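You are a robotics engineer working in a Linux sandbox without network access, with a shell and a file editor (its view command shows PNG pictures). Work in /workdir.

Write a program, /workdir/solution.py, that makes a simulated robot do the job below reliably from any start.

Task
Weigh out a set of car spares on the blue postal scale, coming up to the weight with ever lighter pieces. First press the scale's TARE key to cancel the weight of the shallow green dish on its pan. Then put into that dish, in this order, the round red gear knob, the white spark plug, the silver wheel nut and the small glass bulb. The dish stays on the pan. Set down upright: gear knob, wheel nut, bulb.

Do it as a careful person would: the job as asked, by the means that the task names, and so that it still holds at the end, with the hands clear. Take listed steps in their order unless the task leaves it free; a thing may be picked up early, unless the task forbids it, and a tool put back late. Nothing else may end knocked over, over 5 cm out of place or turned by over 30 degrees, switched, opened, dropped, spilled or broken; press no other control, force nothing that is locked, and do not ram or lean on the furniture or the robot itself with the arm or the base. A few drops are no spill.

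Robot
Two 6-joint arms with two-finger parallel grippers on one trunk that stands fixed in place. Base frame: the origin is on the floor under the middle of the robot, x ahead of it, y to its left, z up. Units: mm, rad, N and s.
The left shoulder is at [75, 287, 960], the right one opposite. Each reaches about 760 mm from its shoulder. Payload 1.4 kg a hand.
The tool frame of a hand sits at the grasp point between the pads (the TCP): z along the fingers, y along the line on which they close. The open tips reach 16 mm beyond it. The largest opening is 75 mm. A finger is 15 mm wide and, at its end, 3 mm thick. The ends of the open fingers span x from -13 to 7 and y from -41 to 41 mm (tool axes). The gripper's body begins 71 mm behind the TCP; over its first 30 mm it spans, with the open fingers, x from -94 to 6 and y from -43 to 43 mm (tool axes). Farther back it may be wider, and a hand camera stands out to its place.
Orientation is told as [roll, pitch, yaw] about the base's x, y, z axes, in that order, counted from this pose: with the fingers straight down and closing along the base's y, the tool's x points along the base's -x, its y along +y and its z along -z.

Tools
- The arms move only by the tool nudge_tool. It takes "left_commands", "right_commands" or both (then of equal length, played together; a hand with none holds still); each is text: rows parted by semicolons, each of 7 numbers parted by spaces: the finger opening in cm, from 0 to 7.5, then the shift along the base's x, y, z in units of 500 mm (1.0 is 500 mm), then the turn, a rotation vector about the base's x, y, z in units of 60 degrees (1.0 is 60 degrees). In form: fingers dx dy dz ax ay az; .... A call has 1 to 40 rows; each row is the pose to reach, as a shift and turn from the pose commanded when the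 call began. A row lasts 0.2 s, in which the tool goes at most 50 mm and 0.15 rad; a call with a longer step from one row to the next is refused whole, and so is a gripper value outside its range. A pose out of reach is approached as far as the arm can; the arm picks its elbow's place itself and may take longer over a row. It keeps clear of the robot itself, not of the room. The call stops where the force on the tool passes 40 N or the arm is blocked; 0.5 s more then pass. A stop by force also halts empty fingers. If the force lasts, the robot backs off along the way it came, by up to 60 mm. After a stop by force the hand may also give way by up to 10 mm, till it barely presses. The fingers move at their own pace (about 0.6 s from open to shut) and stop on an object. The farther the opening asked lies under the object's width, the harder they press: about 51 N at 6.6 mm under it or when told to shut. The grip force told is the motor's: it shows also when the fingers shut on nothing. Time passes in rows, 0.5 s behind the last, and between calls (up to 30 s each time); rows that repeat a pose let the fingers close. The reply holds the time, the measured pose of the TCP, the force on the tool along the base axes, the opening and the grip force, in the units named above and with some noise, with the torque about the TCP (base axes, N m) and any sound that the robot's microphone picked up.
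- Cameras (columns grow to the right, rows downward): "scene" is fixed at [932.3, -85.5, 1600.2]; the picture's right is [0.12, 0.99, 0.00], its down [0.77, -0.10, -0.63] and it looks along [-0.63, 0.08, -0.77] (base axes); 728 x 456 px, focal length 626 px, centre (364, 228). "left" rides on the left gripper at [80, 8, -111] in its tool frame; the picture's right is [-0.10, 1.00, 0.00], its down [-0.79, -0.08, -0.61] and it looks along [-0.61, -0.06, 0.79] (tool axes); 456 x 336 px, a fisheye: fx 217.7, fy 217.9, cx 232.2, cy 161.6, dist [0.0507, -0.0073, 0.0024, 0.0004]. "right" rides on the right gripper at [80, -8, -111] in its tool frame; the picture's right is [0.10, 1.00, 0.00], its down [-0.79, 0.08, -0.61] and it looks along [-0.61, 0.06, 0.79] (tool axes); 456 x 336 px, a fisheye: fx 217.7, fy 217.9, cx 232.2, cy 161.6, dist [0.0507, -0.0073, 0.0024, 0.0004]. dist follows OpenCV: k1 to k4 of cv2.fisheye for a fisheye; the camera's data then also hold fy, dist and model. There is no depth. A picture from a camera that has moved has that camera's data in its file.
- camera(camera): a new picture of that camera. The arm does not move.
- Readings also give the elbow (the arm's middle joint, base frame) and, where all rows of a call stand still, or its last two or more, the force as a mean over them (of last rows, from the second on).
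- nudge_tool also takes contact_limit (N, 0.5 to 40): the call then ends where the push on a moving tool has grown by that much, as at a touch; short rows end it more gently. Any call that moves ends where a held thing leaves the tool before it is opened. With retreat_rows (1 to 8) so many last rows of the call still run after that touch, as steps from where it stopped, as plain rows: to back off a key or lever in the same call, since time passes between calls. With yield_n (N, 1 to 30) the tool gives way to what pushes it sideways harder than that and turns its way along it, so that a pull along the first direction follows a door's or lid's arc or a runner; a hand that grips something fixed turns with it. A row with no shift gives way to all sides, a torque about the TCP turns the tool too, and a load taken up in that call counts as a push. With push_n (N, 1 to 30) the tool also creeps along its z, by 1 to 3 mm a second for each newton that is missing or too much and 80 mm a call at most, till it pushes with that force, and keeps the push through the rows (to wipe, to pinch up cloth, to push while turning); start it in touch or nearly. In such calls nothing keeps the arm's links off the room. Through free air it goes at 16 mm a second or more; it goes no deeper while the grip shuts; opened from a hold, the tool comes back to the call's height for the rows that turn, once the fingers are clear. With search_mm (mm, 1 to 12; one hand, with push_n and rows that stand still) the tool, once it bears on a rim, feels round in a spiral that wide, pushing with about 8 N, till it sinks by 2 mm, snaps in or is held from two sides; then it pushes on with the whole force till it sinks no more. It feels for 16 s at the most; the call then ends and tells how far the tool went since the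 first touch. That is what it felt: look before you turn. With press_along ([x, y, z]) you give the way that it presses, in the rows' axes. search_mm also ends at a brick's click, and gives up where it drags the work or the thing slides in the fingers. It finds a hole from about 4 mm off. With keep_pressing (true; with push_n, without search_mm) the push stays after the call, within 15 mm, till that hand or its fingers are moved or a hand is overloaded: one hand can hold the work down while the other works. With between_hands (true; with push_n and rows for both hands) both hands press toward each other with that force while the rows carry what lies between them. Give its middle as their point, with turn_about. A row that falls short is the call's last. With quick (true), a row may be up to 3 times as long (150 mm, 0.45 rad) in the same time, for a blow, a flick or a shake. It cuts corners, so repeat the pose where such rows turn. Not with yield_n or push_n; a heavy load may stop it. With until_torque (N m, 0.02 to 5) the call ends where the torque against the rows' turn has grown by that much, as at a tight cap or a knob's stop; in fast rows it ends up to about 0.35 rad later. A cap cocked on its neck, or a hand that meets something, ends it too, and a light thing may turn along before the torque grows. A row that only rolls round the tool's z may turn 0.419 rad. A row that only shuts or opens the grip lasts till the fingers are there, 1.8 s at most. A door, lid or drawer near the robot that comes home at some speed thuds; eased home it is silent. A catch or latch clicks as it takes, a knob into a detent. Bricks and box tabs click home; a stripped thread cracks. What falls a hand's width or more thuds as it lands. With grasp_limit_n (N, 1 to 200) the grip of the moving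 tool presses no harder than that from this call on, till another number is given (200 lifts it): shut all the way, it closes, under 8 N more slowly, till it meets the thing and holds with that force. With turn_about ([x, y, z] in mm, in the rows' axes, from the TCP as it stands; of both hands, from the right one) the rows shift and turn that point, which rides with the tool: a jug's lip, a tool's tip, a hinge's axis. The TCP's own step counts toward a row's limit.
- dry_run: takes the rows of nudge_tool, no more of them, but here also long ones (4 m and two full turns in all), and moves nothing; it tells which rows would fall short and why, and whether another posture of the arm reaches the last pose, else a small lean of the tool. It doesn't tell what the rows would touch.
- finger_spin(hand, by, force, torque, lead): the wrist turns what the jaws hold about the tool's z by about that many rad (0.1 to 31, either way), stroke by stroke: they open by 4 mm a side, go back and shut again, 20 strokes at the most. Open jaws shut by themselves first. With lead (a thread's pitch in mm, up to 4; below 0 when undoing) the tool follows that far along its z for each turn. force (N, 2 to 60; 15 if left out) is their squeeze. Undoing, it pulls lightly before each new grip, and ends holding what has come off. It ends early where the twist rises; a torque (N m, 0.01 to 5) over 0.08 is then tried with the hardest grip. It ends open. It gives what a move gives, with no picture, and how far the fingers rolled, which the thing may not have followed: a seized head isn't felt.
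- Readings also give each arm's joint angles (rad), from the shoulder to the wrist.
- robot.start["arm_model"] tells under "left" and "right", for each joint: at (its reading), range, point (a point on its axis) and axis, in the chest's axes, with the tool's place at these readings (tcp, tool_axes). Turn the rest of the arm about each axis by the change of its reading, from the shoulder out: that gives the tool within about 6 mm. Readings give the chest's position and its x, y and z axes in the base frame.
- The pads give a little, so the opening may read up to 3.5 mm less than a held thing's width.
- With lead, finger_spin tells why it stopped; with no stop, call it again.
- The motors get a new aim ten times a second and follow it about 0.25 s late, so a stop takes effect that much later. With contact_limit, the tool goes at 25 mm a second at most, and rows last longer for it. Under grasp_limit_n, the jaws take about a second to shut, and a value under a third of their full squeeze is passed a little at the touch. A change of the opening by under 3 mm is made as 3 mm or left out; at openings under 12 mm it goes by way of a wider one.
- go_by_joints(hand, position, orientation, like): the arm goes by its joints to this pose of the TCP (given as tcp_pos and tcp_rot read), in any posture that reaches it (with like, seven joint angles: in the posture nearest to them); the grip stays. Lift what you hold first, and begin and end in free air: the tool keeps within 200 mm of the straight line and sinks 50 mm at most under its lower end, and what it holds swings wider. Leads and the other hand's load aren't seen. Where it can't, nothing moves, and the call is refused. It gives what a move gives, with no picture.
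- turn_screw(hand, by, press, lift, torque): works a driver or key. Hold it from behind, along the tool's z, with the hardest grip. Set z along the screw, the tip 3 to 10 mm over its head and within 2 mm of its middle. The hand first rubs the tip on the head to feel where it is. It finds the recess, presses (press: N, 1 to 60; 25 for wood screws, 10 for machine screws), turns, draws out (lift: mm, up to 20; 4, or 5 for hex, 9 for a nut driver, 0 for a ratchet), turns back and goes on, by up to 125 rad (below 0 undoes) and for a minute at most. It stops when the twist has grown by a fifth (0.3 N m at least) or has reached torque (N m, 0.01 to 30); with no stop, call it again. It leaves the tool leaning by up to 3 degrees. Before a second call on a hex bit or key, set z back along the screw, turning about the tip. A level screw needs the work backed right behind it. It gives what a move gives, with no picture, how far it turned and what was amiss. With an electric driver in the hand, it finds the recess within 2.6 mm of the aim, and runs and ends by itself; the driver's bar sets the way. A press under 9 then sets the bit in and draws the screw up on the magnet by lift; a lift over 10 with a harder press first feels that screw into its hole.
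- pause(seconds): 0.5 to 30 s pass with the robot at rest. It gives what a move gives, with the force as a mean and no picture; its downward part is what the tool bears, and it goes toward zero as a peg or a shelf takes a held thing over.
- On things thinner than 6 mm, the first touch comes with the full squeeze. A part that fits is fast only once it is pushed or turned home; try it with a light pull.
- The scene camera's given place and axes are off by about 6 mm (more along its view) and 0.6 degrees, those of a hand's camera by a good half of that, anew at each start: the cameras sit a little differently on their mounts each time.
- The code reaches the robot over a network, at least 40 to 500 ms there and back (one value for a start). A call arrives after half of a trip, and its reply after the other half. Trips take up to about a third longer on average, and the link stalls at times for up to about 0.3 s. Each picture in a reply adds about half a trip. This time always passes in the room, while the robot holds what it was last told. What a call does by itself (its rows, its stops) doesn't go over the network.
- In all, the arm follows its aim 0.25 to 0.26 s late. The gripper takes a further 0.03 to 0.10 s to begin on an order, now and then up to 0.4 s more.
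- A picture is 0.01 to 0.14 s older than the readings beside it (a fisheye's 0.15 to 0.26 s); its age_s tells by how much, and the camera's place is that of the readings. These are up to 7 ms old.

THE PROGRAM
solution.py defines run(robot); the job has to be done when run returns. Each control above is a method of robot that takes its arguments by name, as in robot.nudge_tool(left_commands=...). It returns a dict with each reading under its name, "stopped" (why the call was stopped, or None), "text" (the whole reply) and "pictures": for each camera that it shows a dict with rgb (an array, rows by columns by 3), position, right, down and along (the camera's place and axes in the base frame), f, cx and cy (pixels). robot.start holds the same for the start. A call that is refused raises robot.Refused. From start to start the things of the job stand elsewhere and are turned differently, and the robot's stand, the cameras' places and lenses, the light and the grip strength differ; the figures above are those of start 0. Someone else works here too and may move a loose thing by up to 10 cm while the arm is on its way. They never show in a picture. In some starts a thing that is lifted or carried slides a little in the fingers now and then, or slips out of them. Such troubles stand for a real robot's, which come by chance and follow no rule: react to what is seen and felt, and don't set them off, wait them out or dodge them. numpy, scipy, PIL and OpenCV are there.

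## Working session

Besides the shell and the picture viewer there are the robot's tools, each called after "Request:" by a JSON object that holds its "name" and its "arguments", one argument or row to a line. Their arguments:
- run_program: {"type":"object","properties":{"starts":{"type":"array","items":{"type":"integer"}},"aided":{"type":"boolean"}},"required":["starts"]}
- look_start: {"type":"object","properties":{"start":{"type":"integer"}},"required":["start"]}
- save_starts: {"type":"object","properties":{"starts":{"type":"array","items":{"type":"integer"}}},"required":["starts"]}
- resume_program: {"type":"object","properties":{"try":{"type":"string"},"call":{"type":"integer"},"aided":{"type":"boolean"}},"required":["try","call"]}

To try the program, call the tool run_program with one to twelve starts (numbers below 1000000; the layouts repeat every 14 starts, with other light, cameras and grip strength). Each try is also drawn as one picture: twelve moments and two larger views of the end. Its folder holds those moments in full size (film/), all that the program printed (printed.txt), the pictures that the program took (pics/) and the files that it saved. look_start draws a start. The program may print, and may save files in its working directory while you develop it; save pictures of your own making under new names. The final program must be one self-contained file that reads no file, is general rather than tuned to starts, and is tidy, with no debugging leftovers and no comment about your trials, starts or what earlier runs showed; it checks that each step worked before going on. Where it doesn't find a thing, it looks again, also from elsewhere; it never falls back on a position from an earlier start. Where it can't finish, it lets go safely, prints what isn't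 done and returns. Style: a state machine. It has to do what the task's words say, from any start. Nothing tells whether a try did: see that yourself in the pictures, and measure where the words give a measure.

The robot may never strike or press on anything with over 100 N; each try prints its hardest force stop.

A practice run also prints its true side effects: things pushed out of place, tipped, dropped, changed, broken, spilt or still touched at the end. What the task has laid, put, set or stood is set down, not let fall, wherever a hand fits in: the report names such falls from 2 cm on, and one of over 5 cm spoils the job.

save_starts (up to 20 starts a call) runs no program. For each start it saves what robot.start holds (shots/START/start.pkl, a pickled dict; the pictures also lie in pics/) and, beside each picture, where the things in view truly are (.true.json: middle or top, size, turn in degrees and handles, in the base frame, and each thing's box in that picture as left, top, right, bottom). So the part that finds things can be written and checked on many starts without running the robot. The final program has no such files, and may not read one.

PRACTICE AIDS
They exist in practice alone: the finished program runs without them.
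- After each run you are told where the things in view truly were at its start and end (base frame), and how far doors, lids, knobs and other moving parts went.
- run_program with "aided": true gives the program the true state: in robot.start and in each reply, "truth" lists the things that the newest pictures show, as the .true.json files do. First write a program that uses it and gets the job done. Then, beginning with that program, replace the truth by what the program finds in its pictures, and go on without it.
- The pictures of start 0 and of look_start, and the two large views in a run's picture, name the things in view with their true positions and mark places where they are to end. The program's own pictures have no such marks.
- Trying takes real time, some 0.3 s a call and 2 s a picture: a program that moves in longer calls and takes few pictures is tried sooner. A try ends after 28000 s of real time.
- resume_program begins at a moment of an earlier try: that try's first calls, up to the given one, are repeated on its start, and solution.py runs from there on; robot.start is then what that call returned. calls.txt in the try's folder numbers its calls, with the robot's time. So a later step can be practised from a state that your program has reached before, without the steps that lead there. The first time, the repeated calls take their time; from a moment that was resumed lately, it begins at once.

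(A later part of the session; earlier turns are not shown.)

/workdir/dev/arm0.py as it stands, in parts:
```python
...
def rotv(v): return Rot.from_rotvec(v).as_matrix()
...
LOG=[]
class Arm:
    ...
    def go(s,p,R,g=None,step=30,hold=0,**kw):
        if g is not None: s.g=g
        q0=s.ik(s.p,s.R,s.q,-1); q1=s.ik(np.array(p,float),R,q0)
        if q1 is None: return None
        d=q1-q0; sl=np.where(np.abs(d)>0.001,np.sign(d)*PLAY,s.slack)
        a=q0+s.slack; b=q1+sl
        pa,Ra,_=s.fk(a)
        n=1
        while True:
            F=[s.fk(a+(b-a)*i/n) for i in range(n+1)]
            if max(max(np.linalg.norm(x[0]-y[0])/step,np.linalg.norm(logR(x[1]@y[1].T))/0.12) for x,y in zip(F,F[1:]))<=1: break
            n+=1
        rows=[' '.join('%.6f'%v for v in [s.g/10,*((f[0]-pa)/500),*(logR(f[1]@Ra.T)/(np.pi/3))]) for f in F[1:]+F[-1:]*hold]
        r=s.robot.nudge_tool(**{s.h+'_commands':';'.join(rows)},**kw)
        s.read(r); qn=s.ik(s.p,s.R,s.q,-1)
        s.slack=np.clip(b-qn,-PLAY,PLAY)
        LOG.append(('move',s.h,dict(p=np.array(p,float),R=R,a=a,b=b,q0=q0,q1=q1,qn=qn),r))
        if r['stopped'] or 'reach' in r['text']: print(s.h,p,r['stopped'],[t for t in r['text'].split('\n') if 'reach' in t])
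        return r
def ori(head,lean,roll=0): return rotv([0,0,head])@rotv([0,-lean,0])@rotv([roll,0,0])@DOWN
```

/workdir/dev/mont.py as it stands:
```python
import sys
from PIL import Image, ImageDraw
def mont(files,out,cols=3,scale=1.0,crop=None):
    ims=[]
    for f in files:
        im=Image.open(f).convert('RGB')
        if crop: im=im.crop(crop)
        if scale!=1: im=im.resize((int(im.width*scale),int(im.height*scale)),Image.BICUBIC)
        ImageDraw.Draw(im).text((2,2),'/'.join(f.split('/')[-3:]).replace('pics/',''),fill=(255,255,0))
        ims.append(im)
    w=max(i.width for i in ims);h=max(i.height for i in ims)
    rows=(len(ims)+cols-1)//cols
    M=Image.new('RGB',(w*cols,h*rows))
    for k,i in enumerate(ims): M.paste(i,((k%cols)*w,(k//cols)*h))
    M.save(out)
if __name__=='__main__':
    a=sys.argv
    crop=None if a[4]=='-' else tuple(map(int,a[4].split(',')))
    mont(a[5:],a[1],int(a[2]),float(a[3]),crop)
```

Request:
{"name": "run_program", "arguments": {
  "starts": [0,5,7,12,16,22],
  "aided": true
}}

```text
start 0: the program ran to its end; ended at 66 s after 60 calls; force stops 0; side effects: none; picture: runs/004_start0/film.png
truly, at the start (base frame, mm): postal scale tare key middle [410.0, -78.0, 809.0], slid to -0.0 (shut 0.0, open 3.0); gear knob middle [457.0, -282.0, 804.0], turned -74.0 degrees; coin dish top [523.0, -21.0, 819.0], turned 1.0 degrees; spark plug middle [524.0, -333.0, 789.0], turned -171.0 degrees; wheel nut middle [382.0, 277.0, 793.0], turned -122.0 degrees; tail lamp bulb middle [504.0, 308.0, 790.0], turned 75.0 degrees; postal scale middle [495.0, -22.0, 798.0], turned -89.0 degrees; coin dish middle [523.0, -21.0, 822.0], turned 1.0 degrees; rubber stamp middle [670.0, -128.0, 819.0], turned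 -89.0 degrees
truly, at the end (base frame, mm): postal scale tare key middle [410.0, -78.0, 809.0], slid to -0.0 (shut 0.0, open 3.0); gear knob middle [457.0, -282.0, 804.0], turned -74.0 degrees; coin dish top [523.0, -21.0, 819.0], turned 1.0 degrees; spark plug middle [524.0, -333.0, 789.0], turned -171.0 degrees; wheel nut middle [382.0, 277.0, 793.0], turned -122.0 degrees; tail lamp bulb middle [504.0, 308.0, 790.0], turned 75.0 degrees; postal scale middle [495.0, -22.0, 798.0], turned -89.0 degrees; coin dish middle [523.0, -21.0, 822.0], turned 1.0 degrees; envelope middle [685.0, 323.0, 782.0], turned -93.0 degrees; rubber stamp middle [670.0, -128.0, 819.0], turned -89.0 degrees
truly, parts that move: postal scale tare key slides from 0 (shut) to 3 (open) mm: -0 at the start, -0 to -0 on the way, -0 at the end

start 5: the program ran to its end; ended at 54 s after 60 calls; force stops 0; side effects: none; picture: runs/004_start5/film.png
truly, at the start (base frame, mm): postal scale tare key middle [492.0, -54.0, 809.0], slid to -0.0 (shut 0.0, open 3.0); gear knob middle [640.0, -182.0, 804.0], turned -45.0 degrees; coin dish top [601.0, 12.0, 819.0], turned 5.0 degrees; spark plug middle [534.0, -292.0, 789.0], turned -154.0 degrees; wheel nut middle [521.0, 242.0, 793.0], turned -18.0 degrees; tail lamp bulb middle [548.0, 168.0, 790.0], turned -127.0 degrees; postal scale middle [573.0, 9.0, 798.0], turned -85.0 degrees; coin dish middle [601.0, 12.0, 822.0], turned 5.0 degrees
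truly, at the end (base frame, mm): postal scale tare key middle [492.0, -54.0, 809.0], slid to -0.0 (shut 0.0, open 3.0); gear knob middle [640.0, -182.0, 804.0], turned -45.0 degrees; coin dish top [601.0, 12.0, 819.0], turned 5.0 degrees; spark plug middle [534.0, -292.0, 789.0], turned -154.0 degrees; wheel nut middle [521.0, 242.0, 793.0], turned -18.0 degrees; tail lamp bulb middle [548.0, 168.0, 790.0], turned -127.0 degrees; postal scale middle [573.0, 9.0, 798.0], turned -85.0 degrees; coin dish middle [601.0, 12.0, 822.0], turned 5.0 degrees
truly, parts that move: postal scale tare key slides from 0 (shut) to 3 (open) mm: -0 at the start, -0 to -0 on the way, -0 at the end; postage meter print key slides from 0 (shut) to 3 (open) mm: -0 at the start, -0 to -0 on the way, -0 at the end

start 7: the program ran to its end; ended at 68 s after 60 calls; force stops 0; side effects: none; picture: runs/004_start7/film.png
truly, at the start (base frame, mm): postal scale tare key middle [441.0, -77.0, 809.0], slid to -0.0 (shut 0.0, open 3.0); gear knob middle [412.0, -175.0, 804.0], turned -161.0 degrees; coin dish top [560.0, -33.0, 819.0], turned -6.0 degrees; spark plug middle [474.0, -318.0, 789.0], turned 101.0 degrees; wheel nut middle [540.0, 139.0, 793.0], turned -98.0 degrees; tail lamp bulb middle [511.0, 195.0, 790.0], turned 174.0 degrees; postal scale middle [533.0, -31.0, 798.0], turned -96.0 degrees; coin dish middle [560.0, -33.0, 822.0], turned -6.0 degrees; rubber stamp middle [693.0, -157.0, 819.0], turned -96.0 degrees
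truly, at the end (base frame, mm): postal scale tare key middle [441.0, -77.0, 809.0], slid to -0.0 (shut 0.0, open 3.0); gear knob middle [412.0, -175.0, 804.0], turned -161.0 degrees; coin dish top [560.0, -33.0, 819.0], turned -6.0 degrees; spark plug middle [474.0, -318.0, 789.0], turned 101.0 degrees; wheel nut middle [540.0, 139.0, 793.0], turned -98.0 degrees; tail lamp bulb middle [511.0, 195.0, 790.0], turned 174.0 degrees; postal scale middle [533.0, -31.0, 798.0], turned -96.0 degrees; coin dish middle [560.0, -33.0, 822.0], turned -6.0 degrees; rubber stamp middle [693.0, -157.0, 819.0], turned -96.0 degrees
truly, parts that move: postal scale tare key slides from 0 (shut) to 3 (open) mm: -0 at the start, -0 to -0 on the way, -0 at the end

start 12: the program ran to its end; ended at 55 s after 53 calls; force stops 0; side effects: none; picture: runs/004_start12/film.png
truly, at the start (base frame, mm): postal scale tare key middle [389.0, 158.0, 809.0], slid to -0.0 (shut 0.0, open 3.0); gear knob middle [461.0, 51.0, 804.0], turned 43.0 degrees; coin dish top [443.0, 273.0, 819.0], turned 39.0 degrees; spark plug middle [612.0, 126.0, 789.0], turned -27.0 degrees; wheel nut middle [217.0, 409.0, 793.0], turned 40.0 degrees; tail lamp bulb middle [233.0, 468.0, 790.0], turned -117.0 degrees; coin dish middle [443.0, 273.0, 822.0], turned 39.0 degrees; postal scale middle [421.0, 255.0, 798.0], turned -51.0 degrees; envelope middle [524.0, 442.0, 782.0], turned -49.0 degrees; rubber stamp middle [624.0, 279.0, 819.0], turned -51.0 degrees; envelope middle [359.0, 644.0, 782.0], turned -55.0 degrees
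truly, at the end (base frame, mm): postal scale tare key middle [389.0, 158.0, 809.0], slid to -0.0 (shut 0.0, open 3.0); gear knob middle [461.0, 51.0, 804.0], turned 43.0 degrees; coin dish top [443.0, 273.0, 819.0], turned 39.0 degrees; spark plug middle [612.0, 126.0, 789.0], turned -27.0 degrees; wheel nut middle [217.0, 409.0, 793.0], turned 40.0 degrees; tail lamp bulb middle [216.0, 542.0, 790.0], turned -117.0 degrees; coin dish middle [443.0, 273.0, 822.0], turned 39.0 degrees; postal scale middle [421.0, 255.0, 798.0], turned -51.0 degrees; envelope middle [524.0, 442.0, 782.0], turned -49.0 degrees; rubber stamp middle [624.0, 279.0, 819.0], turned -51.0 degrees; envelope middle [359.0, 644.0, 782.0], turned -55.0 degrees; ink cartridge middle [746.0, 352.0, 791.0], turned -41.0 degrees
truly, parts that move: postal scale tare key slides from 0 (shut) to 3 (open) mm: -0 at the start, -0 to -0 on the way, -0 at the end; postage meter print key slides from 0 (shut) to 3 (open) mm: -0 at the start, -0 to -0 on the way, -0 at the end
right [403. 248. 922.] None ['right hand out of reach, approached as far as the arm can: row 3 (row 3: the arm would meet the other arm; short by 16.0 mm and 0.052 rad)']
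right [403. 248. 882.] None ['right hand out of reach, approached as far as the arm can: row 1 (row 1: the arm would meet the other arm; short by 18.0 mm and 0.07 rad)']
left [217. 409. 913.] None ["left hand out of reach, approached as far as the arm can: row 7 (row 7: the arm would meet the robot's body; short by 7.0 mm and 0.017 rad)"]
left [217. 409. 878.] None ["left hand out of reach, approached as far as the arm can: row 1 (row 1: the arm would meet the robot's body; short by 26.0 mm and 0.035 rad)"]
left [217. 409. 853.] None ["left hand out of reach, approached as far as the arm can: row 1 (row 1: the arm would meet the robot's body; short by 25.0 mm and 0.017 rad)"]
left [187. 409. 923.] None ["left hand out of reach, approached as far as the arm can: row 1 (row 1: the arm would meet the robot's body; short by 22.0 mm and 0.07 rad)"]

start 16: the program crashed; ended at 9 s after 7 calls; force stops 0; side effects: none; picture: runs/004_start16/film.png
truly, at the start (base frame, mm): postal scale tare key middle [475.0, -63.0, 809.0], slid to -0.0 (shut 0.0, open 3.0); gear knob middle [552.0, -313.0, 804.0], turned 3.0 degrees; coin dish top [587.0, -5.0, 819.0], turned 1.0 degrees; spark plug middle [606.0, -154.0, 789.0], turned -39.0 degrees; wheel nut middle [511.0, 272.0, 793.0], turned -51.0 degrees; tail lamp bulb middle [567.0, 138.0, 790.0], turned 25.0 degrees; postal scale middle [560.0, -6.0, 798.0], turned -89.0 degrees; coin dish middle [587.0, -5.0, 822.0], turned 1.0 degrees
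truly, at the end (base frame, mm): postal scale tare key middle [475.0, -63.0, 809.0], slid to -0.0 (shut 0.0, open 3.0); gear knob middle [552.0, -313.0, 804.0], turned 3.0 degrees; coin dish top [587.0, -5.0, 819.0], turned 1.0 degrees; spark plug middle [606.0, -154.0, 789.0], turned -39.0 degrees; wheel nut middle [511.0, 272.0, 793.0], turned -51.0 degrees; tail lamp bulb middle [567.0, 138.0, 790.0], turned 25.0 degrees; coin dish middle [587.0, -5.0, 822.0], turned 1.0 degrees; postal scale middle [560.0, -6.0, 798.0], turned -89.0 degrees; rubber stamp middle [735.0, -113.0, 819.0], turned -89.0 degrees; envelope middle [756.0, 78.0, 782.0], turned -87.0 degrees; ink cartridge middle [875.0, -130.0, 791.0], turned -79.0 degrees; report middle [839.0, -310.0, 782.0], turned -87.0 degrees
truly, parts that move: postal scale tare key slides from 0 (shut) to 3 (open) mm: -0 at the start, -0 to -0 on the way, -0 at the end
Traceback (most recent call last):
  File "solution.py", line 77, in run
    visit(a,D,[-40,s*25,100],0,20); visit(a,D,[-40,s*25,60],0,25); visit(a,D,[-40,s*25,75],rng.uniform(-1,1),25)
    ~~~~~^^^^^^^^^^^^^^^^^^^^^^^^^
  File "solution.py", line 71, in visit
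    a.go(p,R,g); cam(a.h,name); return
    ~~~~^^^^^^^
  File "solution.py", line 53, in go
    s.slack=np.clip(b-qn,-PLAY,PLAY)
                    ~^~~
TypeError: unsupported operand type(s) for -: 'float' and 'NoneType'

start 22: the program ran to its end; ended at 54 s after 60 calls; force stops 0; side effects: none; picture: runs/004_start22/film.png
truly, at the start (base frame, mm): postal scale tare key middle [436.0, -41.0, 809.0], slid to -0.0 (shut 0.0, open 3.0); gear knob middle [444.0, -183.0, 804.0], turned -167.0 degrees; coin dish top [546.0, 23.0, 819.0], turned 4.0 degrees; spark plug middle [560.0, -107.0, 789.0], turned -87.0 degrees; wheel nut middle [385.0, 236.0, 793.0], turned -11.0 degrees; tail lamp bulb middle [606.0, 176.0, 790.0], turned -129.0 degrees; postal scale middle [518.0, 21.0, 798.0], turned -86.0 degrees; coin dish middle [546.0, 23.0, 822.0], turned 4.0 degrees; rubber stamp middle [698.0, -76.0, 819.0], turned -86.0 degrees
truly, at the end (base frame, mm): postal scale tare key middle [436.0, -41.0, 809.0], slid to -0.0 (shut 0.0, open 3.0); gear knob middle [444.0, -183.0, 804.0], turned -167.0 degrees; coin dish top [546.0, 23.0, 819.0], turned 4.0 degrees; spark plug middle [560.0, -107.0, 789.0], turned -87.0 degrees; wheel nut middle [385.0, 236.0, 793.0], turned -11.0 degrees; tail lamp bulb middle [606.0, 176.0, 790.0], turned -129.0 degrees; postal scale middle [518.0, 21.0, 798.0], turned -86.0 degrees; coin dish middle [546.0, 23.0, 822.0], turned 4.0 degrees; envelope middle [690.0, 374.0, 782.0], turned -90.0 degrees
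truly, parts that move: postal scale tare key slides from 0 (shut) to 3 (open) mm: -0 at the start, -0 to -0 on the way, -0 at the end; postage meter print key slides from 0 (shut) to 3 (open) mm: -0 at the start, -0 to -0 on the way, -0 at the end; postage meter rate key slides from 0 (shut) to 3 (open) mm: -0 at the start, -0 to -0 on the way, -0 at the end
```

```bash
cd /workdir; python3 - <<'EOF'
import pickle,numpy as np,glob
np.set_printoptions(suppress=True,linewidth=200,precision=1)
E=[];Q=[]
for f in sorted(glob.glob('runs/004*/log.pkl')):
    for k,h,c,r in pickle.load(open(f,'rb')):
        if k=='move' and 'reach' not in r['text']:
            E.append(np.array(r[h+'_tcp_pos'])-c['p']);Q.append(np.r_[(c['qn']-c['q1'])*1000*np.sign(c['q1']-c['q0']),(c['qn']-c['q1'])*1000])
E=np.array(E);Q=np.array(Q)
print(E.mean(0),E.std(0),np.abs(E).max(0));print(Q.mean(0),Q.std(0))
EOF
python3 dev/mont.py /tmp/a.png 4 0.85 - $(ls runs/004_start5/pics/0*_{right,left}.png | grep -v 000_ | sort | sed -n '2,5p;8,21p;23,26p' | head -20)
```

```text
[-0.3 -0.1 -0.7] [1.7 1.7 3.1] [ 4.8  6.4 13.3]
[ 0.9  1.6  1.1  0.6  0.8  1.7 -0.3 -0.3  3.7 -2.5  0.1 -0.5] [ 3.6 10.9 18.6 12.1  4.5  4.1  3.7 11.  18.3 11.9  4.6  4.4]
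```

View /tmp/a.png

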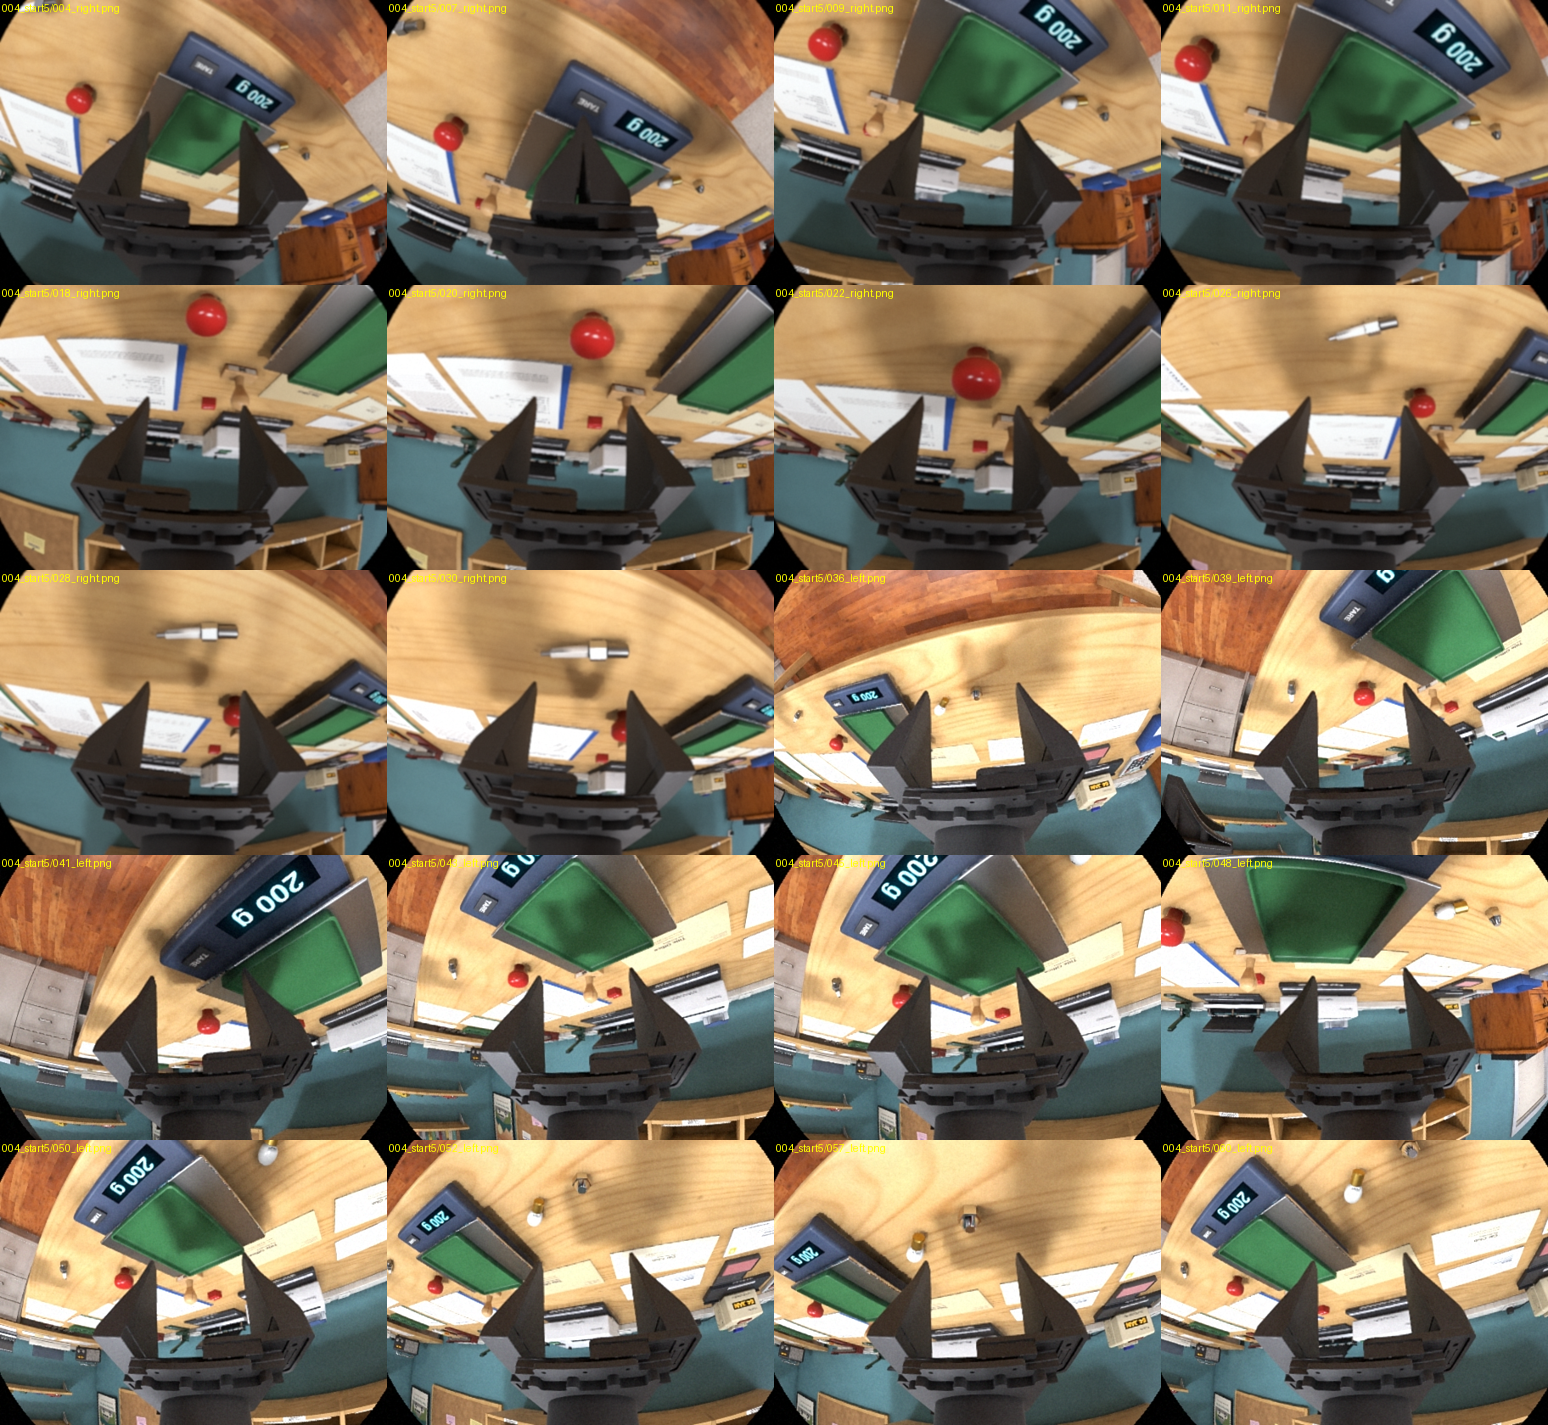

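```bash
cd /workdir; python3 - <<'EOF'
from PIL import Image
import json,numpy as np
M=Image.new('RGB',(1560,1000))
M.paste(Image.open('shots/16/pics/000_scene.png').crop((190,240,450,400)).resize((910,560),Image.BICUBIC),(0,0))
M.paste(Image.open('shots/15/pics/000_scene.png').crop((300,250,560,456)).resize((650,515),Image.BICUBIC),(910,0))
x=0
for s in (16,15,3,10,6,7,1):
    t=[t for t in json.load(open(f'shots/{s}/pics/000_scene.true.json'))['things']]
    for j,n in enumerate(('wheel nut','gear knob')):
        b=[u for u in t if u['name']==n][0]['box'];c=((b[0]+b[2])//2,(b[1]+b[3])//2);w=(16,27)[j]
        M.paste(Image.open(f'shots/{s}/pics/000_scene.png').crop((c[0]-w,c[1]-w,c[0]+w,c[1]+w)).resize((220,220),Image.BICUBIC),(x,560+220*j))
    x+=220
M.save('/tmp/a.png')
EOF
cat dev/arm0.py | sed 's/s.read(r); qn=s.ik(s.p,s.R,s.q,-1)/s.read(r); qn=s.q/; s/q0=s.ik(s.p,s.R,s.q,-1); q1/q0=s.q; q1/' > dev/arm1.py
cat dev/arm1.py > solution.py; cat >> solution.py <<'EOF'
def run(robot):
    st=robot.start; LOG.append(('start',None,None,st))
    T={t['name']:t for t in st['truth'] if 'centre' in t}
    A={h:Arm(robot,h) for h in ('left','right')}
    def cam(c,tag):
        r=robot.camera(camera=c); LOG.append(('cam',c,dict(tag=tag,r=A[c].r if c in A else None,R=A['right'].r),r))
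        T.update({t['name']:t for t in r['truth'] if 'centre' in t})
    L=A['left'];a=A['right']
    L.go([350,330,1000],ori(0,0.1))
    a.go([450,-200,1100],ori(0,0.8))
    for R in (rotv([0,0,1.57])@ori(0,1.57)@rotv([0,0,0.9]), rotv([0,0,1.57])@ori(0,1.57)@rotv([0,0,-0.7]),ori(0,0.9)@rotv([0,0,1.57])):
        print(a.go([500,-30,1150],R) is None); cam('scene','grip')
    a.go([400,-300,1000],ori(0,0.1))
    for arm,n in ((L,'wheel nut'),(L,'tail lamp bulb'),(a,'gear knob'),(a,'spark plug')):
        p=np.array(T[n]['centre'])
        arm.go(p+[0,0,120],ori(0,0.6)); cam(arm.h,n)
        p=np.array(T[n]['centre'])
        arm.go(p+[45,0,60],ori(0,0.65)); cam(arm.h,n)
        arm.go(p+[0,0,45],ori(0,0.65)); cam(arm.h,n)
        arm.go(p+[0,0,120],ori(0,0.6))
    pickle.dump(LOG,open('log.pkl','wb'))
EOF
```

```text
(no output)
```

View /tmp/a.png

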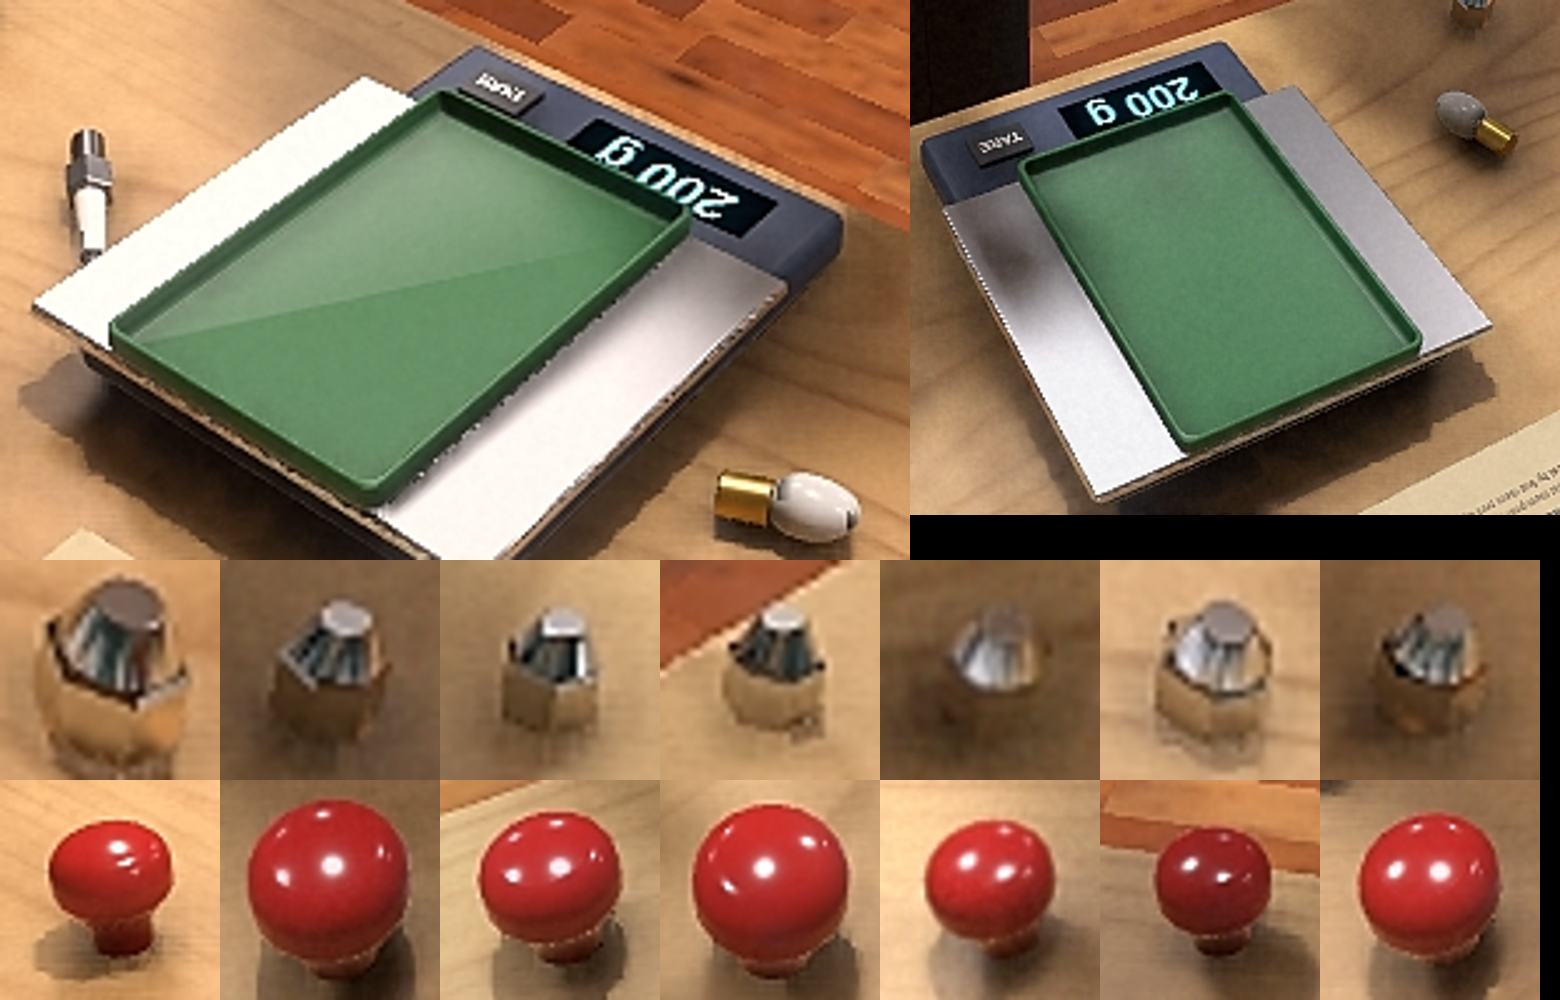

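Request:
{"name": "run_program", "arguments": {
  "starts": [3],
  "aided": true
}}

```text
start 3: the program ran to its end; ended at 46 s after 37 calls; force stops 0; side effects: none; picture: runs/005_start3/film.png
truly, at the start (base frame, mm): postal scale tare key middle [453.0, -86.0, 809.0], slid to -0.0 (shut 0.0, open 3.0); gear knob middle [485.0, -282.0, 804.0], turned -46.0 degrees; coin dish top [562.0, -22.0, 819.0], turned 5.0 degrees; spark plug middle [627.0, -232.0, 789.0], turned 67.0 degrees; wheel nut middle [429.0, 262.0, 793.0], turned -2.0 degrees; tail lamp bulb middle [515.0, 219.0, 790.0], turned -17.0 degrees; postal scale middle [534.0, -24.0, 798.0], turned -85.0 degrees; coin dish middle [562.0, -22.0, 822.0], turned 5.0 degrees
truly, at the end (base frame, mm): postal scale tare key middle [453.0, -86.0, 809.0], slid to -0.0 (shut 0.0, open 3.0); gear knob middle [485.0, -282.0, 804.0], turned -46.0 degrees; coin dish top [562.0, -22.0, 819.0], turned 5.0 degrees; spark plug middle [627.0, -232.0, 789.0], turned 67.0 degrees; wheel nut middle [429.0, 262.0, 793.0], turned -2.0 degrees; tail lamp bulb middle [515.0, 219.0, 790.0], turned -17.0 degrees; rubber stamp middle [715.0, -119.0, 819.0], turned -85.0 degrees; coin dish middle [562.0, -22.0, 822.0], turned 5.0 degrees; postal scale middle [534.0, -24.0, 798.0], turned -85.0 degrees; envelope middle [702.0, 331.0, 782.0], turned -89.0 degrees; report middle [832.0, -310.0, 782.0], turned -83.0 degrees; ink cartridge middle [856.0, -128.0, 791.0], turned -75.0 degrees; envelope middle [724.0, 72.0, 782.0], turned -83.0 degrees; envelope middle [837.0, 342.0, 782.0], turned -82.0 degrees; claim form sheet middle [852.0, -555.0, 780.0], its own corners [[703.0, -461.0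, 780.0], [724.0, -676.0, 780.0], [1002.0, -648.0, 780.0], [980.0, -433.0, 780.0]], 100% lying open; envelope middle [671.0, 589.0, 782.0], turned -82.0 degrees
truly, parts that move: postal scale tare key slides from 0 (shut) to 3 (open) mm: -0 at the start, -0 to -0 on the way, -0 at the end
False
False
False
```

```bash
cd /workdir; cat > dev/cam.py <<'EOF'
import numpy as np, cv2
from scipy.spatial.transform import Rotation as Rot
DOWN=np.diag([-1.,1,-1])
class Cam:
    def __init__(s,pic):
        s.rgb=pic['rgb']; s.p=np.array(pic['position'],float)
        s.R=Rot.from_matrix(np.array([pic['right'],pic['down'],pic['along']]).T).as_matrix()
        s.f=np.array([pic['f'],pic.get('fy',pic['f'])]); s.c=np.array([pic['cx'],pic['cy']]); s.k=pic.get('dist') if pic.get('model')=='fisheye' else None
    def pix(s,X):
        if s.k is None: return X[...,:2]/X[...,2:]*s.f+s.c
        r=np.hypot(X[...,0],X[...,1])+1e-9; t=np.arctan2(r,X[...,2]); t2=t*t;k=s.k
        return X[...,:2]*(t*(1+t2*(k[0]+t2*(k[1]+t2*(k[2]+t2*k[3]))))/r)[...,None]*s.f+s.c
    def project(s,P): return s.pix((np.asarray(P,float)-s.p)@s.R)
    def dirs(s,uv):
        m=(np.asarray(uv,float)-s.c)/s.f
        if s.k is None: d=np.concatenate([m,np.ones(m.shape[:-1]+(1,))],-1); return d/np.linalg.norm(d,axis=-1,keepdims=True)
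        rd=np.linalg.norm(m,axis=-1)+1e-9; t=rd.copy();k=s.k
        for _ in range(8): t2=t*t; t=rd/(1+t2*(k[0]+t2*(k[1]+t2*(k[2]+t2*k[3]))))
        return np.concatenate([m*(np.sin(t)/rd)[...,None],np.cos(t)[...,None]],-1)
    def plane(s,uv,z):
        d=s.dirs(uv)@s.R.T; return s.p+d*((z-s.p[2])/d[...,2])[...,None]
def tool(r,h): return np.array(r[h+'_tcp_pos']),Rot.from_euler('xyz',r[h+'_tcp_rot']).as_matrix()@DOWN
EOF
python3 - <<'EOF'
import sys;sys.path.insert(0,'dev')
from cam import *
import pickle
from PIL import Image
log=pickle.load(open('runs/005_start3/log.pkl','rb'))
out=[]
for k,h,c,r in log:
    if k=='cam' and c['tag']=='grip':
        C=Cam(r['pictures']['scene']); p,R=tool(c['R'],'right'); v=R.T@(C.p-p); print(v/np.linalg.norm(v),np.linalg.norm(v))
        ax=np.argmax(np.abs(v[:2]))
        a,z=np.meshgrid(np.arange(-140,120,0.5),np.arange(-220,40,0.5))
        P=np.stack([a,0*a,z],-1) if ax==1 else np.stack([0*a-20,a,z],-1)
        uv=C.project(P@R.T+p).astype(np.float32)
        im=cv2.remap(C.rgb,uv[...,0],uv[...,1],cv2.INTER_CUBIC); im=(255*(im/255.)**0.6).astype(np.uint8)
        for g in range(-200,121,20):
            for hh in range(-200,121,20):
                cv2.circle(im,(int((g+140)*2),int((hh+220)*2)),2 if g==0 or hh==0 else 1,(0,255,255),-1)
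        out.append(im)
top=np.hstack(out)
row=[]
for k,h,c,r in log:
    if k=='cam' and c['tag']!='grip':
        C=Cam(r['pictures'][h]); t=[t for t in r['truth'] if t['name']==c['tag']]
        if not t: continue
        u=C.project(t[0]['centre']).astype(int)
        row.append(np.array(Image.fromarray(C.rgb).crop((u[0]-65,u[1]-65,u[0]+65,u[1]+65)).resize((390,390),Image.BICUBIC))[::-1,::-1])
row=[row[i] for i in (1,2,4,5,7,8,10,11)]
Image.fromarray(np.vstack([top,np.hstack(row[:4]),np.hstack(row[4:])])).save('/tmp/a.png')
EOF
```

```text
[-0.89833876 -0.22668984 -0.37629668] 619.0481402928208
[ 0.25339054 -0.89153052 -0.37545514] 621.5305865361737
[-0.38070336  0.8174868   0.43218086] 619.813568744667
```

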